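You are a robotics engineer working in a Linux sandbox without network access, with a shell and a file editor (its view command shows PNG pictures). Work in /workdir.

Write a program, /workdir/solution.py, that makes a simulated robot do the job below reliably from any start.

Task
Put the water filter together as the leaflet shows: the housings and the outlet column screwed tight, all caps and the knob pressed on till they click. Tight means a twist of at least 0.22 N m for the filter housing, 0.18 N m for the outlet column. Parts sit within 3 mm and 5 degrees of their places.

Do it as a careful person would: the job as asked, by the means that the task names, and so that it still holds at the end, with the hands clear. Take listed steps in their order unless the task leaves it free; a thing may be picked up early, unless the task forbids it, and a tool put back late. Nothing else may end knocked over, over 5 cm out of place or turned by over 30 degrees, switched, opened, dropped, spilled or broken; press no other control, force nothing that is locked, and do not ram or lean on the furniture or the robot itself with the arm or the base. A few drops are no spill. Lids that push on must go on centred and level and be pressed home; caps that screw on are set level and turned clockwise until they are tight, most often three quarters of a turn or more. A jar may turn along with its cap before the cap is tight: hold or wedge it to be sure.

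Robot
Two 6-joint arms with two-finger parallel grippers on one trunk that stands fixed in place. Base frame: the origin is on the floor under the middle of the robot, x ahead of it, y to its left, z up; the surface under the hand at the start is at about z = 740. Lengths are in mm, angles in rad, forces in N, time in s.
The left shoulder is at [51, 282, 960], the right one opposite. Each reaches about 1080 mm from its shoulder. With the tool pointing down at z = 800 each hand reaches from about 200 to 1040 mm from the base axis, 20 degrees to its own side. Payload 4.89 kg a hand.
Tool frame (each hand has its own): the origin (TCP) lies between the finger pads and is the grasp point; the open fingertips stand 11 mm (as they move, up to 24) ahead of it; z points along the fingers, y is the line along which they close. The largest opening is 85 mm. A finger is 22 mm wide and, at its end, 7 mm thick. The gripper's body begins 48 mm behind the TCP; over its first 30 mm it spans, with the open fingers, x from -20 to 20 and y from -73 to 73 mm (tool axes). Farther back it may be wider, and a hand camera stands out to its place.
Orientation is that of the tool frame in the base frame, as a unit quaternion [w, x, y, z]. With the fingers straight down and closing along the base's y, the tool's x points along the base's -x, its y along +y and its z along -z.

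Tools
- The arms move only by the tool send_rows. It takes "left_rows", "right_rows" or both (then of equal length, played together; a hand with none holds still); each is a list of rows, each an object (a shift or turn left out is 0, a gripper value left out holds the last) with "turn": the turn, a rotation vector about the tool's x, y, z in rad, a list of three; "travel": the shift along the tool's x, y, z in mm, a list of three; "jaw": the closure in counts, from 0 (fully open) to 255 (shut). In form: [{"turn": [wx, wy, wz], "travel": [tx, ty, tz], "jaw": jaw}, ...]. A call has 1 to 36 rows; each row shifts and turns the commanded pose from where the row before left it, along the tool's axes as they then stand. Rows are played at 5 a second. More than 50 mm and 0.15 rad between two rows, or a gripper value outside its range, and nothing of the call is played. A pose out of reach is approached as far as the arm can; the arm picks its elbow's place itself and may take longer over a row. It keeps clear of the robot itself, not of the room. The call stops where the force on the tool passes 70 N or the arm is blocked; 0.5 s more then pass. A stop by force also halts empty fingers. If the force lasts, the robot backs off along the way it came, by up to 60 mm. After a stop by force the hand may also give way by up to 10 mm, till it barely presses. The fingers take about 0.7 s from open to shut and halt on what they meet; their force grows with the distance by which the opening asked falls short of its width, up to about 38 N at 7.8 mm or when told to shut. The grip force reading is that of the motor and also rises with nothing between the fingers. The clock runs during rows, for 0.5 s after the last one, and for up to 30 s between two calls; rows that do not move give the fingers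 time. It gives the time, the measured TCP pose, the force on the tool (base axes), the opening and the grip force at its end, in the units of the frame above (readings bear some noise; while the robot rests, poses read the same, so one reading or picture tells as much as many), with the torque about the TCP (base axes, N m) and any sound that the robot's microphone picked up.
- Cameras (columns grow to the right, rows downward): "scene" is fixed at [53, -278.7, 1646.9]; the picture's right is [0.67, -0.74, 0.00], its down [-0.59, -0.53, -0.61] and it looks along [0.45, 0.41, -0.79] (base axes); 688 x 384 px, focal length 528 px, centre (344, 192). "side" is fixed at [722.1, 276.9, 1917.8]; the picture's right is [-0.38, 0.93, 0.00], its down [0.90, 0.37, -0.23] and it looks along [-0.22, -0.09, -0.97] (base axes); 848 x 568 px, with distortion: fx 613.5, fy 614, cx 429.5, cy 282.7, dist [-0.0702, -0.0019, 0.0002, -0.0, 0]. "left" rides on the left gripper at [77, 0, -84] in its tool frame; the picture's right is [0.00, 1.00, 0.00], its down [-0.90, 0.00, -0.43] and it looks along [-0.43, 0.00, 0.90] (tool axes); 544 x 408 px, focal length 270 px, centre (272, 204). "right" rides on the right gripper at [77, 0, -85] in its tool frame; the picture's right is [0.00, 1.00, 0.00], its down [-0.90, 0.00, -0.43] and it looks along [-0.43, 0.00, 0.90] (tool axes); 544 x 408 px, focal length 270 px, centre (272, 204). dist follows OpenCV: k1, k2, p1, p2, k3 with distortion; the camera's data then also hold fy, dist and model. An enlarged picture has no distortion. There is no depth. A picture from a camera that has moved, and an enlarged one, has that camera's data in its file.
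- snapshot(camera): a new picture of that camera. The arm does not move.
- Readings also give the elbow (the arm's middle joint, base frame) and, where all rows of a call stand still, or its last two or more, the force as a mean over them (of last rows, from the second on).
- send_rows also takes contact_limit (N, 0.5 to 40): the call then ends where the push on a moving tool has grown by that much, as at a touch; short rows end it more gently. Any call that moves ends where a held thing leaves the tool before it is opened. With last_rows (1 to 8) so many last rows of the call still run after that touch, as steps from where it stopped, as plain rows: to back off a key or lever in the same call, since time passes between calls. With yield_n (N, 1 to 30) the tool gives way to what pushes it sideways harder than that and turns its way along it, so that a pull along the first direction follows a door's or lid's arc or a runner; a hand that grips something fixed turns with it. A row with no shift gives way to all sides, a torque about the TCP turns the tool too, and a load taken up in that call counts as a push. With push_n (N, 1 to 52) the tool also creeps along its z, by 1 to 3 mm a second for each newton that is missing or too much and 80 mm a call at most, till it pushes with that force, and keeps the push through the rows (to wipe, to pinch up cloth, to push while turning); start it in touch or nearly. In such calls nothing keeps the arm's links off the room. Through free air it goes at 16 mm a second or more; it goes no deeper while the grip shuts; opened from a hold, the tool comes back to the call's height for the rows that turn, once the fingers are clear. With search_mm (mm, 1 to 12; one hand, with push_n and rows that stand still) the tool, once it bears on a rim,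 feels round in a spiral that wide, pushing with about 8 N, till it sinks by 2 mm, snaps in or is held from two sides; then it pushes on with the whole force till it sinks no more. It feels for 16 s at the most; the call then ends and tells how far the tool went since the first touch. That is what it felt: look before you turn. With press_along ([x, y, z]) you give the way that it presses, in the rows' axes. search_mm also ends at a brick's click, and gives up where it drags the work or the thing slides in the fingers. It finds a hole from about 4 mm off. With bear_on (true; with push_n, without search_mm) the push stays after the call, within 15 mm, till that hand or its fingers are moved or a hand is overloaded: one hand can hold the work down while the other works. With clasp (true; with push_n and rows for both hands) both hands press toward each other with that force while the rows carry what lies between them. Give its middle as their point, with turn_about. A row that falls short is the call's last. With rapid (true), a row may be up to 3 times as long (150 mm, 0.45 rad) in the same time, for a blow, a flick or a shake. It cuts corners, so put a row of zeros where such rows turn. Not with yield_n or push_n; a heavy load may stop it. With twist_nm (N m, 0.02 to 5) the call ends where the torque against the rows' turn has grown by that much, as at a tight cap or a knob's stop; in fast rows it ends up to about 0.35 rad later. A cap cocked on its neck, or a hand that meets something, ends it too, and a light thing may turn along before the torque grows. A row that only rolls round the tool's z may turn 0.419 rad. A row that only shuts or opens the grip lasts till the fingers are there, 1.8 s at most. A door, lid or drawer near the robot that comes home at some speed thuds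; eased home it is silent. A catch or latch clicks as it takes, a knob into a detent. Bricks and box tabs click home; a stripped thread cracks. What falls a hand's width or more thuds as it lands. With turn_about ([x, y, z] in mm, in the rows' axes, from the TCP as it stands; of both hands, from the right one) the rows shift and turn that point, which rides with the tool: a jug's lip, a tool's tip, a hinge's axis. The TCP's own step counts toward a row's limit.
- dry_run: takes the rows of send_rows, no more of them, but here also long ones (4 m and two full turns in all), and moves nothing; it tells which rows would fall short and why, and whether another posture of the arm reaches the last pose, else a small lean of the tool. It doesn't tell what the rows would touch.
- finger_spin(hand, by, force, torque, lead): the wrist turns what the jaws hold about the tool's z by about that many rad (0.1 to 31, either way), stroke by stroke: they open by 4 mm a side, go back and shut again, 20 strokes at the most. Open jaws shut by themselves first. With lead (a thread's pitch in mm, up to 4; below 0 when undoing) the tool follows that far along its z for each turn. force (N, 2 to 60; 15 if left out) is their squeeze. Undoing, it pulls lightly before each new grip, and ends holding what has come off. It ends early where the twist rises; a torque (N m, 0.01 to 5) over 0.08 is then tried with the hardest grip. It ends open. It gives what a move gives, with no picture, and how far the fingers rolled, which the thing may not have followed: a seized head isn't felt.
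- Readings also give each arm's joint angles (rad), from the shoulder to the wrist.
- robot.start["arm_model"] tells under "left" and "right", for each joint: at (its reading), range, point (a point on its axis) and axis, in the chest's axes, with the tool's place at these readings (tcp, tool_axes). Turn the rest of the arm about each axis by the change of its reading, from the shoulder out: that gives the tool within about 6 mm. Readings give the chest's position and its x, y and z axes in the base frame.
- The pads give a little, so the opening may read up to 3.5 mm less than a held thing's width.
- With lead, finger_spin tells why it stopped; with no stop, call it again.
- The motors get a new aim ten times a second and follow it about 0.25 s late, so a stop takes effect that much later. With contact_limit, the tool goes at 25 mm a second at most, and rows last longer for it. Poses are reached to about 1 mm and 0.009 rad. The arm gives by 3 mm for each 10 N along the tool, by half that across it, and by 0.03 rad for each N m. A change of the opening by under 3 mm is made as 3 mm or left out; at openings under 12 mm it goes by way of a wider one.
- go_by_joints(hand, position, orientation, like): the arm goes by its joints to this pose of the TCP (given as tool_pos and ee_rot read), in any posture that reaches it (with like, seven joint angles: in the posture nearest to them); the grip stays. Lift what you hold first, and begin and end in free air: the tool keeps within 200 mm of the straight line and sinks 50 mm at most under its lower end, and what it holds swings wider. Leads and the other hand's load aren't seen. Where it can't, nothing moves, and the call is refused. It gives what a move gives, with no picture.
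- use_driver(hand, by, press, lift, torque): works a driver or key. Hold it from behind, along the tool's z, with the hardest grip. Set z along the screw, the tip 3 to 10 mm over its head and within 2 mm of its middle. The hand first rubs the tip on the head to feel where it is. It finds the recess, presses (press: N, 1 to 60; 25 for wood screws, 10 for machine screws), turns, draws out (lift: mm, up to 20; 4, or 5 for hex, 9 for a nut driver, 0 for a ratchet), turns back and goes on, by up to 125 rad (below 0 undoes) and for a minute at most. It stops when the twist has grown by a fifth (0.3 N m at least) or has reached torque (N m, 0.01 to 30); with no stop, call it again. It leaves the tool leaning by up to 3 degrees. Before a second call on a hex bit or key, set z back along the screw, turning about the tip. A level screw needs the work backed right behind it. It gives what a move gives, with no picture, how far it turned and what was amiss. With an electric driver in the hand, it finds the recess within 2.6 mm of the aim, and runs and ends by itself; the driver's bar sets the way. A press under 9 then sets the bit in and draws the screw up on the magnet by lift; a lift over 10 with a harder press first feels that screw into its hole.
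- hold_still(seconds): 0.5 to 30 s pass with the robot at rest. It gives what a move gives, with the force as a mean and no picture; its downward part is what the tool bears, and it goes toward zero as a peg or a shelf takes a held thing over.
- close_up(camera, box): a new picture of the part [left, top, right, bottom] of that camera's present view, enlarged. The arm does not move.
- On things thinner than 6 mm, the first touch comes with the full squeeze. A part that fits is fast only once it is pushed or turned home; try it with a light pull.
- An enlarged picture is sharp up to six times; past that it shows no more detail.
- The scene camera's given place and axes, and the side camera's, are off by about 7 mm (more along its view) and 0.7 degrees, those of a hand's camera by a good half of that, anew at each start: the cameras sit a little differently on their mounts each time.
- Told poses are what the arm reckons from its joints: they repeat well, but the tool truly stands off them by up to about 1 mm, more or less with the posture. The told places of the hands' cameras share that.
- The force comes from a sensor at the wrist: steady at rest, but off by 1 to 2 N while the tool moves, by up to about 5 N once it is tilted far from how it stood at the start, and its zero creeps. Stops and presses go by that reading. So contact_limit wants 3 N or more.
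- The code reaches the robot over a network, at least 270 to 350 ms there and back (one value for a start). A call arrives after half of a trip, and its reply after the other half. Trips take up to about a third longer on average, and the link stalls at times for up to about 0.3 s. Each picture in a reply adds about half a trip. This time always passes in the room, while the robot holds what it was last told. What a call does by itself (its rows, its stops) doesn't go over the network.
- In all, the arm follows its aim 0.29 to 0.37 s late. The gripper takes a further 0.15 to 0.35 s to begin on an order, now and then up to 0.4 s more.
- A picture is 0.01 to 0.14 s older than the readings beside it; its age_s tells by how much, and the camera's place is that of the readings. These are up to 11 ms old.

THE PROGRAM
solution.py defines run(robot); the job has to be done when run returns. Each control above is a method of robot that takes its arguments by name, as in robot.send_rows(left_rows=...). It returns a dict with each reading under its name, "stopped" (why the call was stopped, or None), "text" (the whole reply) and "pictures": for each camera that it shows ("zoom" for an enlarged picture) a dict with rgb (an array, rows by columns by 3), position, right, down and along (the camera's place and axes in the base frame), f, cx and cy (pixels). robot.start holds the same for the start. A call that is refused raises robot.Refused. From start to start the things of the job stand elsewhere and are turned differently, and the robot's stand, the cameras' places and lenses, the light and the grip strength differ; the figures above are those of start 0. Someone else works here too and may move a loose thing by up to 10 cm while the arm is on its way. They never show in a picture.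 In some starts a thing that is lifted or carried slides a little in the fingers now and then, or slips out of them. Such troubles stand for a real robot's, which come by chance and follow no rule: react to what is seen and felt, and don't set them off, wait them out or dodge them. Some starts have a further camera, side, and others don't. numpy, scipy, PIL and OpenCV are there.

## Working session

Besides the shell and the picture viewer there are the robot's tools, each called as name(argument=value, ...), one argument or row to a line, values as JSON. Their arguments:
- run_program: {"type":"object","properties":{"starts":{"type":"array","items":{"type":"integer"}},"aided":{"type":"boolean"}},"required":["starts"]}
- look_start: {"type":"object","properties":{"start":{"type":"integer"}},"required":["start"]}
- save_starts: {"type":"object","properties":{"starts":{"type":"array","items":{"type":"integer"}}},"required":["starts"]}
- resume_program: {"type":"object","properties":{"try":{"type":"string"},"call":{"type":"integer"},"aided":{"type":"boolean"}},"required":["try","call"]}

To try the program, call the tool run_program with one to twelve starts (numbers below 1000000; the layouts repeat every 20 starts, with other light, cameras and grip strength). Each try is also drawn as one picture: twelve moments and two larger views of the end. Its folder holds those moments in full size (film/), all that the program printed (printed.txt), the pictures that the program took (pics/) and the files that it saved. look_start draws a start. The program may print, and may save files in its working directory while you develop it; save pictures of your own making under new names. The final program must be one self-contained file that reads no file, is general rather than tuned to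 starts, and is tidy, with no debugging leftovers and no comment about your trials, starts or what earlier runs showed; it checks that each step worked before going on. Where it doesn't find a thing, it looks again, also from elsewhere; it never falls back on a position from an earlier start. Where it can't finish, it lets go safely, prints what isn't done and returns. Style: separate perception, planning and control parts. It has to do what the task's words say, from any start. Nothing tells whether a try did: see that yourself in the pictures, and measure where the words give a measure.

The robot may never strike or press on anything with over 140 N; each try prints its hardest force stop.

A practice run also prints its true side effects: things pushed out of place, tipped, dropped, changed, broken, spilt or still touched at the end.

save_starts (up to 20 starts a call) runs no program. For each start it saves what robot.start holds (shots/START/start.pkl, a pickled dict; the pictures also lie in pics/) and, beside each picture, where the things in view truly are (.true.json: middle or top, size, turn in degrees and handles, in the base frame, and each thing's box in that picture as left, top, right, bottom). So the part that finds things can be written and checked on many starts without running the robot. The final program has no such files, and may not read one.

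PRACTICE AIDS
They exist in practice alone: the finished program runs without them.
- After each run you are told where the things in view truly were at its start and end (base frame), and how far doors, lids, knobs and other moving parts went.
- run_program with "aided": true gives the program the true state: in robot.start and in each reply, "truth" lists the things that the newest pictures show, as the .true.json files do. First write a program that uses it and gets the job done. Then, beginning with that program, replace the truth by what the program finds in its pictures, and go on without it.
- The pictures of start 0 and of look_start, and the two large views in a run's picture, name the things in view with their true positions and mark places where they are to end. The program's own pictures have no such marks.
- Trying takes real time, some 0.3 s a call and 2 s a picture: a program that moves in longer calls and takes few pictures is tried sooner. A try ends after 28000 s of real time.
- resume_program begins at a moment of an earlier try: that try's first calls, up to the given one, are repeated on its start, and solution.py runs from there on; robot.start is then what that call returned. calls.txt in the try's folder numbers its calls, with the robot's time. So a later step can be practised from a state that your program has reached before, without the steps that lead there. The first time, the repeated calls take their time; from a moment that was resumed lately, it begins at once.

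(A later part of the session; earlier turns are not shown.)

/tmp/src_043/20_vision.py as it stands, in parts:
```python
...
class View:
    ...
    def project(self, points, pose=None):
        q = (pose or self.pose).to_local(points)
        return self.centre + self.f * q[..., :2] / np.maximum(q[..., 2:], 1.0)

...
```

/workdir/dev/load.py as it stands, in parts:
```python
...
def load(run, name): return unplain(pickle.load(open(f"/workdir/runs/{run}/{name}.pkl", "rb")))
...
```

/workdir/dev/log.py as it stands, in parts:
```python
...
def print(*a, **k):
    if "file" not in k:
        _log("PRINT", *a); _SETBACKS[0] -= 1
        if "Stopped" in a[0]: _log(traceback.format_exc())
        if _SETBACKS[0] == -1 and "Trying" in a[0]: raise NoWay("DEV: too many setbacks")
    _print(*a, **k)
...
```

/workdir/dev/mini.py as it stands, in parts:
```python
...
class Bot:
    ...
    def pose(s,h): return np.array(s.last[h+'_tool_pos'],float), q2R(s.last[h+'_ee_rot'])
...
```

```bash
cd /workdir && python3 - <<'EOF'
exec(open('/workdir/dev/load.py').read())
import glob
ims=[]
for n in sorted(glob.glob('/workdir/runs/043_start101/search*.pkl'))[:1]:
    views=load('043_start101',n.split('/')[-1][:-4])[0]
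    for v in views:
        u=v.project(np.array([[524,-80,752.]]))[0]; print(u, v.pose.p)
        x,y=int(u[0]),int(u[1]); im=cv2.copyMakeBorder(v.rgb,80,80,80,80,cv2.BORDER_CONSTANT)[y:y+160,x:x+160]
        if im.shape[:2]==(160,160): ims.append(cv2.resize(im,(480,480),interpolation=cv2.INTER_CUBIC))
cv2.imwrite('pics/m.png',np.hstack(ims)[...,::-1])
EOF
cat src/22_colour.py src/20_vision.py
```

```text
[208.89  77.21] [ 567.08   -4.54 1123.02]
[280.36 198.81] [ 406.88  -94.54 1122.72]
[350.68  74.07] [ 562.45 -176.98 1117.75]


# --------------------------------------------------------------------------------------
# Perception: colours, and telling a part by its looks
# --------------------------------------------------------------------------------------

def ramp(value, zero, one):
    return np.clip((value - zero) / (one - zero), 0, 1)


def tones(rgb):
    """Greenness, warmth and lightness of each pixel, on a log scale."""
    log = np.log(cv2.GaussianBlur(rgb.astype(np.float32), (0, 0), 0.8) + 8)
    return log[..., 1] - (log[..., 0] + log[..., 2]) / 2, log[..., 0] - log[..., 2], log.mean(2)


def table_tone(views):
    """Greenness and warmth of the table top as one camera shows it."""
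    green, warm, light = (np.concatenate([t[::3, ::3].ravel() for t in group])
                          for group in zip(*(tones(view.rgb) for view in views)))
    chosen = (light > np.percentile(light, 45)) & (green > np.percentile(green, 70))
    return np.median(green[chosen]), np.median(warm[chosen])


def colour_masks(view, tone):
    """For each named colour how well each pixel matches it, judged against the table's tone."""
    green, warm, light = tones(view.rgb)
    green, warm = green - tone[0], warm - tone[1]
    table = ramp(np.hypot(green / 0.03, warm / 0.12), 1.9, 0.9)
    bare = light[table > 0.9]
    light = light - (np.median(bare) if bare.size > 5000 else np.percentile(light, 70))
    grey = ramp(green, -0.025, -0.055) * ramp(green, -0.2, -0.14) * ramp(np.abs(warm), 0.3, 0.2)
    shaded = ramp(np.hypot((green - 0.035) / 0.03, (warm - 0.12) / 0.12), 1.9, 0.9) * ramp(light, -0.3, -0.5)
    table = np.maximum(table * ramp(light, -1.2, -0.9), shaded * ramp(light, -1.4, -1.1))
    masks = {
        "table": table,
        "blue": ramp(warm, -0.4, -0.65),
        "bluish": ramp(warm, -0.15, -0.3) * ramp(green, -0.03, -0.07),
        "clear": ramp(warm, -0.08, -0.18) * ramp(green, -0.1, -0.07) * ramp(warm, -0.65, -0.4),
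        "green": ramp(green, 0.12, 0.25) * ramp(np.abs(warm), 0.6, 0.4),
        "yellow": ramp(warm, 0.4, 0.8) * ramp(green, -0.02, 0.1),
        "red": ramp(warm, 0.3, 0.6) * ramp(green, -0.15, -0.25),
        "black": grey * ramp(light, -0.45, -1.05),
        "white": grey * ramp(light, -0.65, -0.3) * ramp(warm, -0.09, -0.04),
        "chrome": ramp(np.hypot(green / 0.03, warm / 0.07), 0.8, 1.7) * ramp(light, -1.4, -1.1)
        * ramp(np.abs(warm - 0.1), 0.3, 0.2) * ramp(green, 0.02, 0.0),
    }
    masks["mirror"] = np.maximum(masks["chrome"], ramp(np.hypot(green / 0.08, warm / 0.25), 1.5, 1.0))
    return {name: mask.astype(np.float16) for name, mask in masks.items()}


def silhouette(view, pieces):
    """1 for the pixels that the pieces cover."""
    total = np.zeros(view.rgb.shape[:2], np.uint8)

    def filled(points):
        mask = np.zeros_like(total)
        points = points[view.pose.to_local(points)[:, 2] > 8]
        if len(points):
            cv2.fillConvexPoly(mask, cv2.convexHull((8 * view.project(points)).round().astype(np.int32)), 1, shift=3)
        return mask

    for piece in pieces:
        mask = filled(piece.at.to_world(piece.corners))
        if isinstance(piece, Round) and piece.bore:
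            foot, top = (filled(piece.at.to_world(circle(piece.bore, h, 24))) for h in piece.span)
            mask &= 1 - (foot & top)
        total |= mask
    return total


def widened(mask, pixels):
    return cv2.distanceTransform(1 - mask, cv2.DIST_L2, 3) <= pixels


def unhidden(view, pieces):
    return ~widened(silhouette(view, pieces), 3 * view.f / LENS_F)


def jointly(scores):
    return np.prod(np.maximum(scores, 0), axis=0) ** (1 / len(scores))


def likeness(part, views, masks, clear):
    """How well the part's colours fill its outline, and end there, in the views' clear pixels."""
    patches = part.kind.showing(part.pose.lean)
    sums = np.zeros((len(patches), 4))
    for view, colours, usable in zip(views, masks, clear):
        pixel = view.pixel_size(part.middle)
        whole = silhouette(view, part.pieces)
        beyond = usable & ~widened(whole, 1.0 + 1.5 / pixel)
        for row, patch in zip(sums, patches):
            piece = Round(((patch.radius, patch.low), (patch.radius, patch.high)), patch.bore, at=part.pose)
            area = whole if len(sums) == 1 else silhouette(view, [piece])
            inside, around = (area > 0) & usable, widened(area, 7.0 / pixel) & beyond
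            colour = np.float32(colours[patch.colour])
            row += np.array([colour[inside].sum(), inside.sum(), colour[around].sum(), around.sum()]) * pixel ** 2
    stands_out = np.array([patch.stands_out for patch in patches])
    return float(jointly(sums[:, 0] / (sums[:, 1] + 10) - stands_out * sums[:, 2] / (sums[:, 3] + 10)))


# ======================================================================================
# Perception: pictures, and fitting the kit's solids to their edges
# ======================================================================================

LEAST_SUPPORT, SURE_SUPPORT = 0.3, 0.45
FINE_BLUR = 1.2


def sample(image, uv, border=cv2.BORDER_REPLICATE):
    """Bilinear values of an image at pixel positions of any shape."""
    flat = uv.reshape(-1, 2).astype(np.float32)
    count = len(flat)
    grid = np.resize(flat, (max(1, -(-count // 1024)), 1024, 2))
    values = cv2.remap(image, grid[..., 0], grid[..., 1], cv2.INTER_LINEAR, borderMode=border)
    return values.reshape((-1,) + image.shape[2:])[:count].reshape(uv.shape[:-1] + image.shape[2:])


class View:
    """A hand camera's picture. told is the camera's reported pose, pose the corrected one."""

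    def __init__(self, picture, hand, correction, hand_pieces=()):
        axes = np.array([picture["right"], picture["down"], picture["along"]], float).T
        self.told = Pose(np.array(picture["position"], float), Rotation.from_matrix(axes).as_matrix())
        self.pose = self.told @ correction
        self.hand, self.hand_pieces = hand, list(hand_pieces)
        self.rgb = np.asarray(picture["rgb"])
        self.f = float(picture["f"])
        self.centre = np.array([picture["cx"], picture["cy"]], float) - 0.5
        self.size = np.array(self.rgb.shape[1::-1])
        self._gradients = {}

    def project(self, points, pose=None):
        q = (pose or self.pose).to_local(points)
        return self.centre + self.f * q[..., :2] / np.maximum(q[..., 2:], 1.0)

    def contains(self, uv, margin=3):
        return ((uv >= margin) & (uv <= self.size - 1 - margin)).all(-1)

    def pixel_size(self, point):
        return max(self.pose.to_local(point)[2], 20.0) / self.f

    def gradients(self, blur):
        """Colour gradients (rows, columns, 3) along u and v, in units of their noise."""
        if blur not in self._gradients:
            smooth = cv2.GaussianBlur(np.sqrt(self.rgb.astype(np.float32) + 6), (0, 0), blur)
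            gu, gv = cv2.Sobel(smooth, -1, 1, 0, ksize=1), cv2.Sobel(smooth, -1, 0, 1, ksize=1)
            noise = np.median(np.linalg.norm(gu[::3, ::3], axis=2)) + 0.03 / blur
            self._gradients = {key: kept for key, kept in self._gradients.items() if key == FINE_BLUR}
            self._gradients[blur] = gu / noise, gv / noise
        return self._gradients[blur]

    def hidden(self, points, pieces, margin):
        """Which points are out of sight behind the pieces."""
        toward = self.pose.p - points
        length = np.linalg.norm(toward, axis=1, keepdims=True)
        steps = np.r_[np.arange(1.0, 9.0, 1.0), np.arange(10.0, length.max(initial=12.0) - 15, 2.5)]
        steps = steps[steps > 4 * margin]
        ray = points[:, None] + np.minimum(steps[None, :], length - 15)[..., None] * (toward / length)[:, None]
        return (distance_to(pieces, ray, limit=margin + 1) < margin).any(1)

    def outline(self, pieces, others=(), step_px=5.0):
        """The visible edge points of the pieces, and their tangents."""
        points, tangents = [], []
        for piece in pieces:
            step = step_px * self.pixel_size(piece.at.to_world(piece.sphere[0]))
            p, t = piece.edges(piece.at.to_local(self.pose.p), step)
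            points.append(piece.at.to_world(p))
            tangents.append(t @ piece.at.R.T)
        points, tangents = np.concatenate(points), np.concatenate(tangents)
        keep = self.contains(self.project(points))
        keep[keep] = ~self.hidden(points[keep], [piece for piece in pieces if not piece.clear], -0.1)
        keep[keep] = ~self.hidden(points[keep], list(others) + self.hand_pieces, 0.3)
        return points[keep], tangents[keep]

    def normals(self, points, tangents):
        uv = self.project(points)
        along = unit(self.project(points + 0.1 * tangents) - uv + 1e-9)
        return uv, np.stack([along[:, 1], -along[:, 0]], 1)

    def edge_strength(self, uv, normals, blur, smear=(0.0,)):
        """How strongly the colour changes along the normals and not across them."""
        gu, gv = self.gradients(blur)
        nu, nv = normals[..., :1], normals[..., 1:]
        tangents = np.concatenate([-nv, nu], -1)
        du = sum(sample(gu, uv + s * tangents) for s in smear) / len(smear)
        dv = sum(sample(gv, uv + s * tangents) for s in smear) / len(smear)
        along = np.linalg.norm(du * nu + dv * nv, axis=-1)
        across = np.linalg.norm(dv * nu - du * nv, axis=-1)
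        return np.maximum(along - across, 0) * self.contains(uv, 1)

    def best_shift(self, points, tangents, reach_px):
        """The shift in the picture that lays the edge points best on edges, and its score."""
        stride = max(1, len(points) // 150)
        uv, normals = self.normals(points[::stride], tangents[::stride])
        shift, score = np.zeros(2), 0.0
        spacing = max(1.0, round(reach_px / 14))
        for reach, step in ((reach_px, spacing), (1.5 * spacing, max(0.5, spacing / 3))):
            line = step * np.arange(-math.ceil(reach / step), math.ceil(reach / step) + 1)
            shifts = shift + np.stack(np.meshgrid(line, line), -1).reshape(-1, 2)
            strength = self.edge_strength(uv + shifts[:, None], normals[None], max(FINE_BLUR, round(0.7 * step, 1)))
            scores = (strength / (strength + 8)).mean(1)
            shift, score = shifts[scores.argmax()], scores.max()
        return shift, score

    def match_edges(self, points, tangents, window):
        """For each point the nearest clear edge along its normal: pixel, normal and weight."""
        uv, normals = self.normals(points, tangents)
        offsets = np.arange(-window - 0.5, window + 0.51, 0.5)
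        lines = uv[:, None] + offsets[None, :, None] * normals[:, None]
        strength = self.edge_strength(lines, normals[:, None], FINE_BLUR, (-2.0, 0.0, 2.0))
        before, here, after = strength[:, :-2], strength[:, 1:-1], strength[:, 2:]
        peaks = here * (here >= before) * (here > after) * np.exp(-0.5 * (offsets[1:-1] / window) ** 2)
        rows, best = np.arange(len(uv)), peaks.argmax(1)
        a, b, c = before[rows, best], here[rows, best], after[rows, best]
        found = offsets[1:-1][best] + 0.25 * np.clip((c - a) / np.maximum(2 * b - a - c, 1e-6), -1, 1)
        weight = np.clip((b - 1.5) / 5, 0, 1) * (peaks[rows, best] > 0)
        return uv + found[:, None] * normals, normals, weight


@dataclass
class Fit:
    """A fitted pose, the share of its outline that lies on edges, and its size against the model's."""
    pose: Pose
    support: float = 0.0
    scale: float = 1.0


def solve_motion(fit, guess, sigma, frame, sightings, noise):
    """One step toward the fit that lays model points on their matched edges.

    sigma tells how far its place, turn and size may differ from the guess.
    """
    pose = fit.pose
    offset = np.r_[frame.T @ (pose.p - guess.p), frame.T @ turn_of(pose.R @ guess.R.T), fit.scale - 1]
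    normal_matrix, gradient = np.diag(1 / sigma ** 2), -offset / sigma ** 2
    for view, points, spokes, (edges, normals, weight) in sightings:
        uv = view.project(points)
        error = dot(edges - uv, normals)
        moves = [*frame.T, *(np.cross(axis, points - pose.p) for axis in frame.T), spokes]
        slope = np.stack([dot(view.project(points + 1e-3 * move) - uv, normals) / 1e-3 for move in moves], 1)
        weight = weight / (1 + (error / noise) ** 2) / 0.5 ** 2 * min(1.0, 60 / max(len(points), 1))
        normal_matrix += slope.T @ (slope * weight[:, None])
        gradient += slope.T @ (error * weight)
    step = np.linalg.solve(normal_matrix, gradient)
    return Fit(Pose(pose.p + frame @ step[:3], turn(frame @ step[3:6]) @ pose.R), 0.0, fit.scale + step[6])


def fit_solid(views, model, guesses, sigma, reach, others=(), frame=np.eye(3), size_sigma=0.005):
    """Fit a rigid model to the edges in the views.

    The best of the guesses, shifted by up to reach mm in the first view, is refined; sigma holds
    how freely it moves along and about the axes of frame. others may hide it.
    """
    sigma = np.maximum(np.r_[sigma, size_sigma], 1e-5)
    first, best = views[0], None
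    for guess in guesses:
        points, tangents = first.outline(placed(model, guess), others)
        if len(points) >= 8:
            shift, score = first.best_shift(points, tangents, reach / first.pixel_size(points.mean(0)))
            if best is None or score > best[0]:
                best = score, guess, points, shift
    if best is None:
        return Fit(guesses[0])
    _, guess, points, shift = best
    fit, local = Fit(guess), np.tile(guess.to_local(points), (2, 1))
    centre = local.mean(0)
    aims = np.tile(first.project(points) + shift, (2, 1)), np.repeat(np.eye(2), len(points), 0), 0.05 + 0 * local[:, 0]
    for _ in range(2):
        fit = solve_motion(fit, guess, sigma, frame, [(first, fit.pose.to_world(local), 0 * local, aims)], 1e4)

    def sighting(view, local, tangents, window):
        points = fit.pose.to_world(centre + fit.scale * (local - centre))
        return view, points, (local - centre) @ fit.pose.R.T, view.match_edges(points, tangents @ fit.pose.R.T, window)

    for window, rounds in ((4.0, 2), (2.5, 3), (1.5, 3)):
        outlines = [(view, *view.outline(placed(model, fit.pose), others)) for view in views]
        outlines = [(view, fit.pose.to_local(p), t @ fit.pose.R) for view, p, t in outlines if len(p)]
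        for _ in range(rounds):
            fit = solve_motion(fit, guess, sigma, frame, [sighting(*o, window) for o in outlines], window / 2)
    if outlines:
        fit.support = float(np.concatenate([sighting(*o, 1.5)[3][2] for o in outlines]).mean())
    return fit
```

```bash
cd /workdir && cat build.sh && wc -l src/*.py && diff -r /tmp/src_043 src; ls runs | tail -5
```

```text
#!/bin/bash
# build.sh [dev files...] -> solution.py
cd /workdir; cat src/*.py "$@" > solution.py; python3 -m py_compile solution.py && wc -l solution.py
   101 src/00_head.py
   122 src/10_solids.py
   213 src/12_kit.py
    39 src/14_hand.py
   184 src/20_vision.py
    99 src/22_colour.py
   269 src/24_survey.py
   130 src/25_stray.py
    83 src/26_measure.py
    94 src/28_scene.py
    88 src/30_arm.py
   504 src/32_plan.py
   136 src/40_control.py
   608 src/50_job.py
    13 src/90_run.py
  2683 total
diff -r /tmp/src_043/32_plan.py src/32_plan.py
32a33,36
> def is_on_rail(part):
>     return part.kind.is_ring and abs(part.level - part.kind.rest) < 2
> 
> 
201a206,207
>                 if part.kind is WASHER and is_on_rail(part):
>                     costs += self.skew_to_rail(tools)
204a211,215
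>     def skew_to_rail(self, tools):
>         """For each tool pose a cost for closing askew to the rail, where the fingers' corners would catch on it."""
>         return sum(np.minimum([6 * abs(tool.R[:, 1] @ rail.at.R[:, 0]) for tool in tools], 2.5)
>                    for rail in self.scene.rail)
> 
239,240c250
<         on_rail = part.kind.is_ring and abs(part.level - part.kind.rest) < 2
<         floors = [(part.pose.lean, -5.0 if on_rail else 1.0)]
---
>         floors = [(part.pose.lean, -5.0 if is_on_rail(part) else 1.0)]
043_start95
043_start96
043_start97
043_start98
043_start99
```

```bash
cd /workdir && cat src/00_head.py src/90_run.py src/50_job.py
```

```text
"""Puts the water filter together as its leaflet shows.

The file has four parts: the kit's geometry, perception, planning and control.
Lengths are in mm and angles in rad, in the robot's base frame unless said otherwise.
"""
import contextlib
import functools
import itertools
import math
from dataclasses import dataclass, field, replace

import cv2
import numpy as np
from scipy import ndimage
from scipy.optimize import least_squares
from scipy.spatial.transform import Rotation

TABLE_Z = 740.0
UP = np.array([0.0, 0.0, 1.0])
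DOWN = np.diag([-1.0, 1.0, -1.0])
HANDS = ("left", "right")


def unit(v):
    v = np.asarray(v, float)
    return v / np.linalg.norm(v, axis=-1, keepdims=True)


def dot(a, b):
    return (a * b).sum(-1)


def turn(vector):
    return Rotation.from_rotvec(vector).as_matrix()


def turn_of(matrix):
    return Rotation.from_matrix(matrix).as_rotvec()


def heading(yaw):
    return np.array([math.cos(yaw), math.sin(yaw), 0.0])


def yaw_of(v):
    return math.atan2(v[1], v[0])


def wrap(angle):
    return (angle + math.pi) % (2 * math.pi) - math.pi


def at_height(p, z):
    return np.array([p[0], p[1], z], float)


def flat_distance(a, b):
    return math.hypot(a[0] - b[0], a[1] - b[1])


def turn_onto(a, b):
    """The least rotation that takes direction a to direction b."""
    axis = np.cross(a, b)
    sine = np.linalg.norm(axis)
    if sine < 1e-9:
        other = UP if abs(a[2]) < 0.9 else heading(0)
        return np.eye(3) if a @ b > 0 else turn(math.pi * unit(np.cross(a, other)))
    return turn(axis / sine * math.atan2(sine, a @ b))


@dataclass
class Pose:
    p: np.ndarray
    R: np.ndarray = field(default_factory=lambda: np.eye(3))

    def __matmul__(self, other):
        return Pose(self.p + self.R @ other.p, self.R @ other.R)

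    def inverse(self):
        return Pose(-self.R.T @ self.p, self.R.T)

    def to_world(self, points):
        return np.asarray(points, float) @ self.R.T + self.p

    def to_local(self, points):
        return (np.asarray(points, float) - self.p) @ self.R

    def shifted(self, by):
        return Pose(self.p + by, self.R)

    @property
    def axis(self):
        return self.R[:, 2]

    @property
    def lean(self):
        return math.acos(np.clip(self.R[2, 2], -1, 1))


def angle_between(a, b):
    return float(np.linalg.norm(turn_of(a.R @ b.R.T)))


def run(robot):
    job, steps = Job(robot), leaflet_steps()
    try:
        job.survey()
        while steps:
            job.do(steps[0])
            steps.pop(0)
        print("The filter is put together.")
    except Exception as trouble:
        print(f"Stopped: {trouble}. Not fitted: {', '.join(step.kind.name for step in steps)}.")
    job.withdraw()


# ======================================================================================
# Control: the job
# ======================================================================================

NEAR_ROW, FAR_ROW = (380.0, 0.26), (600.0, 0.12)
MOST_ATTEMPTS = 18
SNAP_FORCE = 36.0
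MOST_SEARCHES = 4
LEAST_SCORE, SURE_SCORE = 0.25, 0.45


def hands_by_side(point):
    return HANDS[::-1] if point[1] < -120 else HANDS


class Job:
    def __init__(self, robot):
        self.arms = {hand: Arm(robot, hand) for hand in HANDS}
        chest = Pose(np.array(robot.start["chest position"], float), np.array(robot.start["chest axes"], float).T)
        self.kinematics = {hand: Kinematics(robot.start["arm_model"][hand], chest) for hand in HANDS}
        self.scene = self.planner = self.tone = self.busy = None
        self.last_seen, self.mistaken = {}, []
        self.searches, self.least_support = 0, LEAST_SUPPORT

    # ---- getting about ----

    def way_to(self, arm, goal, opening):
        body = loaded_skin(*arm.load) if arm.load else hand_skin(round(max(arm.opening, opening or 0.0)))
        with contextlib.suppress(NoWay):
            return self.planner.route(arm.hand, arm.aim, goal, body)

    def travel(self, arm, goal, opening=None):
        """Goes by a clear path, setting the opening on the way; where there is none, by way of the arm's rest."""
        legs, rest = self.way_to(arm, goal, opening), self.planner.rest[arm.hand]
        if legs is None and goal is not rest:
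            self.travel(arm, rest, opening)
            legs = self.way_to(arm, goal, opening)
        if legs is None or not arm.follow(legs, opening):
            self.planner.shunned.append((arm.hand, goal))
            raise Setback(f"the {arm.hand} arm did not get there: {arm.stopped or 'the way is barred'}")

    def park(self, arm):
        self.travel(arm, self.planner.rest[arm.hand])

    def use(self, hand):
        """The arm of that hand, once the other is out of its way."""
        if self.busy not in (None, hand):
            self.park(self.arms[self.busy])
        self.busy = hand
        return self.arms[hand]

    # ---- finding things ----

    def overview(self, shift):
        """Wide views of the whole table, from high over it and that much farther ahead."""
        def view_from(arm, row, y, roll=0.0):
            x, pitch = row
            arm.move(Pose(np.array([x + shift, y, SURVEY_Z]), turn((roll, 0, 0)) @ tool_rotation(0, pitch)), 45.0)
            return arm.look()

        left, right = self.arms.values()
        stops = (NEAR_ROW, -80), (FAR_ROW, -80), (FAR_ROW, -330), (NEAR_ROW, -330)
        views = [view_from(right, row, y) for row, y in stops]
        inner = [view_from(left, row, 200) for row in (FAR_ROW, NEAR_ROW)]
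        table = Survey(inner, {"left": table_tone(inner)}).table_top()
        y = min(480.0, table.at.p[1] + table.half[1] - 200)
        return views + inner + [view_from(left, row, y, 0.2) for row in (NEAR_ROW, FAR_ROW)]

    def first_look(self):
        """Wide views, and the base's pose in them; if it is not made out, more are taken from other places."""
        views = []
        for shift in (0.0, -60.0):
            views += self.overview(shift)
            self.tone = {hand: table_tone([view for view in views if view.hand == hand]) for hand in HANDS}
            survey = Survey(views, self.tone)
            fit = survey.base(within(survey.table_top(), 0), BASE_MODEL)
            if fit is not None and fit.support >= (LEAST_SUPPORT / 2 if shift else LEAST_SUPPORT):
                return survey, fit.pose
        raise NoWay("the filter's base is not to be seen")

    def calibration_views(self, arm):
        """Close views of the boss nearest to the arm, with the wrist turned, from two heights."""
        shoulder = self.kinematics[arm.hand].points[0]
        bosses = [self.scene.base.to_world((x, 0, BOSS_TOP)) for x in BOSS_X]
        boss = bosses[1] if arm.hand == "left" else min(bosses, key=lambda p: flat_distance(p, shoulder))
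        stations = []
        for heights, yaws in (((960, 930), (-1.5, 0, 1.5)), ((860, 885, 905), (1.5, 0, -1.5))):
            options = [[Pose(at_height(boss, z), tool_rotation(yaw)) for yaw in yaws] for z in heights]
            options = [[pose for pose, room in zip(poses, self.planner.clearance(arm.hand, poses, hand_skin(85))[0])
                        if room > 12] for poses in options]
            views = []
            for pose in max(options, key=len):
                self.travel(arm, pose)
                views += [arm.look(boss, size) for size in ((72, 200) if pose.p[2] > 920 else (72,))]
            stations.append(views)
        return stations

    def survey(self):
        """Finds the table and the base, calibrates the cameras on the base, then finds the parts."""
        survey, base = self.first_look()
        views, table = survey.views, survey.table_top()
        survey.ignore(placed([SLAB], base))
        leaflets = survey.leaflets(table)
        self.scene = Scene(table, leaflets, base, survey.heights(table, leaflets + placed([SLAB], base)))
        self.planner, self.busy = Planner(self.scene, self.kinematics), "left"
        for hand in ("right", "left"):
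            arm = self.use(hand)
            own = [view for view in views if view.hand == hand]
            arm.correction, base = calibrate(self.calibration_views(arm) + [[view] for view in own], base)
            for view in own:
                view.pose = view.told @ arm.correction
        survey = Survey(views, self.tone)
        table = survey.table_top()
        survey.ignore(placed([SLAB], base))
        leaflets = survey.leaflets(table)
        parts, heights = survey.kit(table, base, leaflets)
        self.scene = self.planner.scene = Scene(table, leaflets, base, heights)
        self.scene.add_kit(parts, heights)

    def look_round(self, points):
        """Wide views of the table round the points, each by a hand that gets there."""
        views = []
        for point in points:
            for hand in hands_by_side(point):
                pose = self.planner.viewpoint(hand, point)
                if pose is not None:
                    views += self.look_from(hand, pose)
                    break
        return views

    def look_from(self, hand, pose, *zoom):
        """A list with the view from that tool pose; it is empty if the hand does not get there."""
        with contextlib.suppress(Setback):
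            arm = self.use(hand)
            self.travel(arm, pose, None if arm.load else FULL_OPENING)
            return [arm.look(*zoom)]
        return []

    def inspect(self, guess):
        """What close views from several sides make of a part that wide views have hinted at."""
        kind, (middle, size) = guess.kind, close_view(guess)
        options = [(hand, self.planner.standpoints(hand, middle)) for hand in hands_by_side(middle)]
        hand, poses = max(options, key=lambda option: len(option[1]))
        views = [view for pose in poses for view in self.look_from(hand, pose, middle, 1.3 * size + 30)]
        return Search(views, self.tone, kind, self.scene).made_out(guess) if views else guess

    def search(self, kind):
        """Looks for a part that is not where it was: first round that place, then all over the table.

        Each search takes its views from somewhat other places than the one before, and is content with less.
        """
        near, table = self.last_seen.get(kind, self.scene.base.p), self.scene.table
        across = np.arange(self.scene.left_wall - 200, -450, -260)
        rounds = ([near + (dx, dy, 0) for dx, dy in ((70, 90), (-90, 0), (70, -90))],
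                  [np.array([table.at.p[0] + dx, y, TABLE_Z]) for y in across for dx in (-170, 110)])
        distance = np.linalg.norm(GRID - at_height(near, TABLE_Z), axis=2)
        views, found, shift = [], [], 60.0 * heading(2.4 * self.searches) * (self.searches > 0)
        self.searches += 1
        for points, reach in zip(rounds, (260.0, 2000.0)):
            views += self.look_round(np.array(points) + shift)
            expected = within(table, -10) * ramp(distance, reach + 60, reach)
            expected *= np.where(self.scene.relief.heights > 45, 0.5, 1.0)
            guesses = Search(views, self.tone, kind, self.scene).guesses(expected) if views else []
            for guess in sorted((guess for guess in guesses if guess.score > 0.1), key=self.credit, reverse=True)[:3]:
                found.append(self.inspect(guess))
                if self.credit(found[-1]) > SURE_SCORE:
                    self.scene.loose.append(at_rest(found[-1]))
                    return
        found = [part for part in found if part.score > max(LEAST_SCORE * 0.7 ** (self.searches - 1), 0.15)]
        if found:
            self.scene.loose.append(at_rest(max(found, key=self.credit)))

    def credit(self, part):
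        """A part's score, less for each time that such a part was taken to be at that place and was not."""
        doubts = sum(flat_distance(other.middle, part.middle) < 12
                     for other in self.mistaken if other.kind is part.kind)
        return part.score * 0.75 ** doubts

    def strike_off(self, part):
        self.scene.loose.remove(part)
        self.mistaken.append(part)
        self.last_seen[part.kind] = part.middle

    def accepts(self, fit):
        """Whether a fit is good enough. Edges may be faint, so each refusal lowers the bar for the rest of the step."""
        if fit.support >= self.least_support:
            return True
        self.least_support = max(0.8 * self.least_support, LEAST_SUPPORT / 2)
        return False

    def sight(self, arm, part):
        """Measures a loose part from over it; one that is not there is struck off."""
        kind = part.kind
        view = arm.look(*close_view(part))
        fit = fit_part(part, [view], 10.0, self.scene.things(part))
        if not self.accepts(fit):
            self.strike_off(part)
            raise Setback(f"the {kind.name} is not where it was")
        part.pose = fit.pose
        if kind.socket and abs(part.pose.axis[2]) > 0.6:
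            standing = part if part.pose.axis[2] > 0 else part.upended
            part.pose = (standing.upended if shows_socket(view, standing) else standing).pose

    def sight_load(self, arm):
        """Measures how the part lies in the fingers; tells whether it was made out."""
        kind = arm.load[0]
        if not self.grips(arm):
            raise Slip(f"the {kind.name} has slipped out")
        size = 150 if kind is SPOUT else math.hypot(2 * kind.radius, 0.7 * kind.height) + 22
        fit = fit_held(arm.look(arm.carried.middle, size), arm.pose, kind, arm.grasp)
        if not self.accepts(fit):
            return False
        arm.load = kind, fit.pose
        return True

    def sight_seated(self, arm, step):
        """The fit of the step's part on its guide."""
        seat = seat_pose(self.scene.base, step, step.seat)
        self.hover_over(arm, step, seat_pose(self.scene.base, step, step.rest))
        return fit_seated(arm.look(*close_view(Part(step.kind, seat))), step.kind, seat, self.scene.things())

    def sight_guide(self, arm, step):
        """The base's pose as the guide of this step shows it; None if the guide is not where it was."""
        base, stack = self.scene.base, self.scene.assembly(step.x)
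        view = arm.look(seat_pose(base, step, step.entry).p, 2 * step.guide.radius + 50)
        others = placed([piece for piece in self.scene.assembly() if all(piece is not own for own in stack)], base)
        whole, guide = fit_guide(view, base, stack, step.guide, others + arm.carried.pieces)
        if not self.accepts(whole) or flat_distance(whole.pose.p, base.p) > 5:
            return None
        self.scene.base = Pose(at_height(whole.pose.p, TABLE_Z), base.R)
        return Pose(at_height(guide.p, TABLE_Z), base.R)

    def find_base(self):
        """Looks for the base round where it was."""
        near, views = self.scene.base.p, []
        allowed = np.linalg.norm(GRID - at_height(near, TABLE_Z), axis=2) < 220
        for offsets in (((40, 90), (40, -90)), ((-90, 0), (140, 0))):
            views += self.look_round([near + (dx, dy, 0) for dx, dy in offsets])
            fit = Survey(views, self.tone).base(allowed, self.scene.assembly()) if views else None
< truncated lines 356-405 >
... 1.3, within_height=0.4 if kind.is_ring else 1.5)
        off = arm.pose.inverse() @ pick
        arm.grasp = Pose(off.p * (1, 0, 1), turn(turn_of(off.R) * (0, 1, 0))) @ transfer.hold
        arm.set_opening(kind.width - kind.squash if kind.squash else 0.0)
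        arm.load, arm.heard = (kind, arm.grasp), ""
        if not self.grips(arm):
            arm.load = None
            arm.set_opening(transfer.opening)
            self.strike_off(part)
            arm.rise(rise)
            raise Setback(f"the fingers missed the {kind.name}")
        self.scene.loose.remove(part)
        self.mistaken = [other for other in self.mistaken if other.kind is not kind]
        self.last_seen[kind] = part.middle
        arm.rise(RAISE)
        return True

    def carry(self, arm, goal):
        """Takes the held part there, and keeps in mind where it would have fallen."""
        kind, hold = arm.load
        start = arm.carried.middle
        try:
            self.travel(arm, goal)
        finally:
            end = Part(kind, arm.pose @ hold).middle
            self.last_seen[kind] = end if arm.stopped else (start + end) / 2

    def release(self, arm, spare=11.0):
        width, arm.load = grip_width(*arm.load), None
        arm.set_opening(width + spare)

    def hover_over(self, arm, step, pose):
        """Brings the open hand over the step's part at that pose; tells how far over its grasp it then is."""
        opening = max(step.kind.width + 14, 36.0)
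        self.travel(arm, self.planner.hover(arm.hand, step, pose, arm.grasp, arm.aim, opening), opening)
        return approach_rise(Part(step.kind, pose))

    def put_down(self, arm, place, anyhow=False):
        """Stands or lays the held part on the table at a planned tool pose; anyhow, on whatever is there."""
        kind, planned = arm.load
        goal = place @ planned
        self.carry(arm, place.shifted(UP * RAISE))
        self.sight_load(arm)
        hold = arm.load[1]
        rotation = turn_onto(place.R @ hold.axis, goal.axis) @ place.R
        place = Pose(goal.p - rotation @ hold.p, rotation)
        self.last_seen[kind] = goal.p
        arm.move(place.shifted(UP * RAISE))
        arm.lower(RAISE - 10, 8.0, 5.0) or arm.lower(40.0, 5.0, 2.5)
        part = arm.carried
        if part.level > 8 and not anyhow:
            self.planner.shunned_spots.append(part.middle)
            arm.rise(RAISE)
            raise Setback(f"something is in the way of the {kind.name}")
        self.release(arm, 16.0)
        self.scene.loose.append(Part(kind, Pose(at_height(part.pose.p, goal.p[2]), goal.R)))
        arm.rise(RAISE + 20)

    def insert(self, arm, step, base):
        """Brings the held part onto its guide and down as far as it goes lightly; tells whether it went on.

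        A ring only gets to the guide's top while it is held: a finger is inside the seal, and the washer is squashed.
        """
        kind, hold = arm.load
        seat = seat_pose(base, step, step.entry + 4)
        rotation = seat.R @ hold.R.T if kind is SPOUT else turn_onto(arm.aim.R @ hold.axis, UP) @ arm.aim.R
        start = Pose(seat.p - rotation @ hold.p, rotation)
        if kind is SEAL:
            start = start.shifted(UP * max(step.entry + 5 - fingertip_height(start, kind), 0.0))
        arm.move(Pose(at_height(start.p, arm.aim.p[2]), rotation))
        if not arm.lower(arm.aim.p[2] - start.p[2], 8.0, 5.0):
            arm.settle(start, 0.35, hold.p)
            arm.lower(arm.pose.p[2] - start.p[2] + step.entry + 4 - step.rest + 3.5)
        if kind.is_ring:
            return fingertip_height(arm.pose, kind) < step.entry + 3.0
        depth = min((step.entry - step.rest) / 2, 6.0)
        if step.entry - depth < self.foot(arm) < step.entry + 2.5:
            arm.push(10.0, 1.0, search_mm=3)
        elif step.fixing == "slide" and self.foot(arm) > step.seat + 2:
            arm.push(14.0, 1.0 + (self.foot(arm) - step.seat) / 14)
        return self.foot(arm) < (step.seat + 8 if step.fixing == "slide" else step.entry - depth)

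    @staticmethod
    def foot(arm):
        return arm.carried.pose.p[2] - TABLE_Z

    def poise(self, arm, step, side, inward):
        """Brings the shut fingertips over the part's top, that much nearer to the guide than on the seated part.

        Tells the pose at which they would lie on the seated part.
        """
        touch = self.planner.touch(arm.hand, step, arm.aim, side)
        to_guide = heading(yaw_of(seat_pose(self.scene.base, step, step.seat).p - touch.p))
        start = touch.shifted(UP * 30 + inward * to_guide)
        self.travel(arm, start, 0.0)
        arm.settle(start, 0.6 if step.is_pierced else 2.0)
        return touch

    def press(self, arm, step, force, side=0.0, draw=0.0):
        """Presses on the part's top with the shut fingertips; tells how far over its seat it then stands.

        With draw, they begin that much nearer to the guide, and wipe outward first.
        """
        touch = self.poise(arm, step, side, draw)
        if arm.lower(36.0, 5.0) and force:
            if draw:
                arm.push(6.0, 2.0, at_height(touch.p - arm.pose.p, 0.0))
            arm.push(force, 2.0)
            arm.rise(6.0)
            arm.lower(16.0, 5.0, 2.0)
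        height = arm.pose.p[2] - touch.p[2]
        arm.rise(30.0)
        return height

    def centre(self, arm, step, pose):
        """Presses a seal that hangs off its boss flat on the boss's top, and draws it to the middle."""
        shift = at_height(seat_pose(self.scene.base, step, step.seat).p - pose.p, 0.0)
        self.poise(arm, step, yaw_of(-pose.axis), np.linalg.norm(shift) + 16 * pose.lean)
        if arm.lower(16.0, 5.0):
            arm.push(6.0, 1.0)
            arm.push(6.0, 3.0, shift)
        arm.rise(30.0)

    def mount(self, arm, step):
        """Brings the held part onto its guide."""
        for _ in range(4):
            cost, place = self.planner.best_mount(arm.hand, step, arm.load[1], None)
            if not np.isfinite(cost):
                break
            hover = place.shifted(UP * hover_rise(step, arm.load[1], self.planner.stack_top(step)))
            self.carry(arm, hover)
            if not self.sight_load(arm) or step.fixing == "screw" and not along_tool(arm.load[1]):
                raise Setback(f"the {step.kind.name} has slid in the fingers")
            base = self.sight_guide(arm, step)
            self.last_seen[step.kind] = arm.carried.middle
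            if base is None:
                self.find_base()
                if not self.use(arm.hand).load:
                    raise Slip(f"the {step.kind.name} has slipped out")
                continue
            try:
                if self.insert(arm, step, base):
                    return
            except Slip:
                arm.move(Pose(at_height(arm.aim.p, hover.p[2]), arm.aim.R))
                return
            arm.move(Pose(at_height(arm.aim.p, hover.p[2]), arm.aim.R), 15.0)
        raise Setback(f"the {step.kind.name} does not go on")

    # ---- fixing a part that is on its guide; each tells False if the part is not there after all ----

    def snap(self, arm, step):
        """Presses a cap on till it clicks, and again if it pops off."""
        if arm.load:
            arm.push(SNAP_FORCE, 2.4)
            self.release(arm)
            arm.rise(RAISE)
        for force in (SNAP_FORCE, 45.0, 30.0, 45.0):
            height = self.press(arm, step, 0.0 if arm.latched else force)
            if arm.latched or height < -2.5:
                break
        if height > 2.0:
            arm.heard = ""
            raise Setback(f"the {step.kind.name} is not home")
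        return height > -2.5

    def screw(self, arm, step):
        """Turns the part on its thread until it is tight; one that binds early is undone and taken off."""
        kind, turns = step.kind, (step.rest - step.seat + 1) / step.lead * 2 * math.pi
        if not arm.load:
            fit = self.sight_seated(arm, step)
            if not self.accepts(fit):
                return False
            arm.lower(self.hover_over(arm, step, fit.pose), 10.0, 5.0)
        arm.load = None
        tight = any(arm.spin(by, step.lead, step.torque) for by in (min(turns, 30.0), 5.0, 5.0, 5.0))
        arm.rise(RAISE)
        height = self.press(arm, step, 0.0)
        if tight and height > 2.5:
            arm.lower(self.hover_over(arm, step, seat_pose(self.scene.base, step, step.seat + height)), 10.0, 5.0)
            arm.spin(-min(turns, 30.0), -step.lead, 1.5 * step.torque)
            arm.set_opening(0.0)
            arm.load = kind, arm.grasp
            arm.rise(self.planner.stack_top(step) + 22 - self.foot(arm), 10.0)
            self.recover()
            return False
        if not tight and height > -2.5:
            raise Setback(f"the {kind.name} is not tight")
        return tight

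    def let_go(self, arm, step):
        """Lets a part slide or drop to its seat, and helps it on until it is seen there.

        A part that stays high counts as loose again.
        """
        kind, seat, height = step.kind, seat_pose(self.scene.base, step, step.seat), np.inf
        if arm.load:
            self.release(arm, 8.0 if kind.aside else 11.0)
            arm.rise(RAISE)
        for presses_left in reversed(range(9 if kind is SEAL else 4)):
            fit = self.sight_seated(arm, step)
            level = fit.pose.p[2] < seat.p[2] + 2.4 and fit.pose.lean < 0.065
            if level and fit.support >= (LEAST_SUPPORT if abs(height) < 2.0 else SURE_SUPPORT):
                return kind is not SPOUT or self.aim_spout(arm, seat, fit.pose)
            if fit.support < (SURE_SUPPORT if height < -2.5 else LEAST_SUPPORT / 2) or not presses_left:
                break
            if kind is SEAL and flat_distance(fit.pose.p, seat.p) > 1.8 and not level:
                self.centre(arm, step, fit.pose)
            else:
                high_side = yaw_of(-fit.pose.R[:, 0] if kind is SPOUT else -fit.pose.axis)
                height = self.press(arm, step, 14.0, high_side, 14 * fit.pose.lean * (kind is SEAL and not level))
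        if fit.support >= (SURE_SUPPORT if height < -2.5 else LEAST_SUPPORT):
            self.scene.loose.append(at_rest(Part(kind, fit.pose)))
        return False

    def aim_spout(self, arm, seat, pose):
        """Turns the seated spout to its bearing with a finger on either side of its arm, and feels that it is there."""
        for _ in range(3):
            askew = wrap(yaw_of(pose.R[:, 0]) - yaw_of(seat.R[:, 0]))
            arc = self.planner.swing(arm.hand, seat, askew)
            if arc is None:
                if abs(askew) < 0.06:
                    return True
                raise NoWay("no room to turn the spout")
            self.travel(arm, arc[0].shifted(UP * RAISE), SWING_OPENING)
            felt = False
            if not arm.lower(RAISE, 5.0, 5.0):
                arm.set_opening(SPOUT_ARM + 3)
                arm.follow([arc])
                arm.settle(arc[-1], 0.5)
                arm.set_opening(SPOUT_ARM - 2.5)
                felt = arm.opening > SPOUT_ARM - 1.3
                arm.set_opening(SWING_OPENING)
            arm.rise(RAISE)
            if felt:
                return True
            pose = self.inspect(Part(SPOUT, seat)).pose
            self.use(arm.hand)
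        raise Setback("the spout does not point to the front")

    # ---- the steps ----

    def recover(self):
        """Leaves the hand empty: a held part is put on a free spot or, failing that, on what is under it."""
        arm = next((arm for arm in self.arms.values() if arm.load), self.arms[self.busy])
        for anyhow in (False, False, True):
            if arm.load and self.grips(arm):
                with contextlib.suppress(Setback, NoWay):
                    self.sight_load(self.use(arm.hand))
                    self.put_down(arm, self.planner.setting_down(arm.hand, *arm.load, arm.pose.p), anyhow)
        with contextlib.suppress(Setback):
            if arm.load and self.grips(arm):
                arm.lower(arm.carried.level + 5, 5.0, 5.0)
                self.last_seen[arm.load[0]] = arm.carried.middle
            if arm.load:
                self.release(arm)
                arm.rise(RAISE)

    def take_over(self, step):
        """Counts a ring that has fallen over its guide as put there; tells whether there is one."""
        ring = self.scene.dropped_on(step)
        if ring:
            hold = hold_for(ring.kind, 0.0, 0.0, ())
            hand = min(HANDS, key=lambda hand: self.planner.best_mount(hand, step, hold, ring)[0])
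            self.use(hand).grasp = hold
            self.scene.loose.remove(ring)
        return bool(ring)

    def fetch(self, step):
        """Takes a part one move on; tells whether it is then on its guide.

        A part that no grasp reaches may have been seen wrongly, so it is struck off and looked for anew.
        """
        parts = self.scene.loose_for(step)
        move = self.planner.next_move(step, self.busy) if parts else None
        if move is None:
            for part in parts:
                self.strike_off(part)
            trouble = Setback if self.searches < MOST_SEARCHES else NoWay
            raise trouble(f"the {step.kind.name} is {'out of reach' if parts else 'not to be seen'}")
        arm = self.use(move.hand)
        if isinstance(move, Nudge):
            self.roll_out(arm, move)
        elif self.take(arm, move):
            if not move.staged:
                self.mount(arm, step)
                return True
            self.put_down(arm, move.place)
        return False

    def do(self, step):
        fix = {"snap": self.snap, "screw": self.screw}.get(step.fixing, self.let_go)
        on_guide, self.planner.shunned = False, []
        self.searches, self.least_support = 0, LEAST_SUPPORT
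        for _ in range(MOST_ATTEMPTS):
            try:
                if not on_guide and self.scene.lacks(step.kind):
                    self.search(step.kind)
                    on_guide = self.take_over(step)
                on_guide = on_guide or self.fetch(step)
                on_guide = on_guide and fix(self.arms[self.busy], step)
                if on_guide:
                    break
            except Setback as setback:
                print(f"Trying again: {setback}.")
                if not on_guide:
                    self.recover()
        else:
            raise NoWay(f"the {step.kind.name} could not be fitted")
        self.scene.fitted.append(Part(step.kind, seat_pose(Pose(np.zeros(3)), step, step.seat)))

    def withdraw(self):
        """Lets go of what is held and takes the hand clear of the work."""
        if self.planner is not None:
                self.recover()
                self.park(self.arms[self.busy])
```

```bash
cd /workdir && ./build.sh && awk 'length>120' solution.py | wc -l && grep -n "#" solution.py | head -80; grep -n -i -E "truth|trial|debug|start [0-9]|pickle|open\(|imwrite|TODO" solution.py; python3 -m pyflakes solution.py 2>&1 | head
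```

```text
2683 solution.py
0
104:# ======================================================================================
105:# Geometry: solids, the kit and the hand
106:# ======================================================================================
342:# The base's own frame: the origin is on the table under its middle, x runs from IN to OUT.
478:# ======================================================================================
479:# Perception: pictures, and fitting the kit's solids to their edges
480:# ======================================================================================
662:# --------------------------------------------------------------------------------------
663:# Perception: colours, and telling a part by its looks
664:# --------------------------------------------------------------------------------------
761:# --------------------------------------------------------------------------------------
762:# Perception: what stands where on the table
763:# --------------------------------------------------------------------------------------
1030:# --------------------------------------------------------------------------------------
1031:# Perception: a part that has fallen or been moved
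1032:# --------------------------------------------------------------------------------------
1160:# --------------------------------------------------------------------------------------
1161:# Perception: close measurements
1162:# --------------------------------------------------------------------------------------
1337:# ======================================================================================
1338:# Planning: the arm's postures, grasps and paths
1339:# ======================================================================================
1929:# ======================================================================================
1930:# Control: one arm
1931:# ======================================================================================
2065:# ======================================================================================
2066:# Control: the job
2067:# ======================================================================================
2089:    # ---- getting about ----
2116:    # ---- finding things ----
2309:    # ---- handling ----
2502:    # ---- fixing a part that is on its guide; each tells False if the part is not there after all ----
2593:    # ---- the steps ----
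python3.13: No module named pyflakes
```

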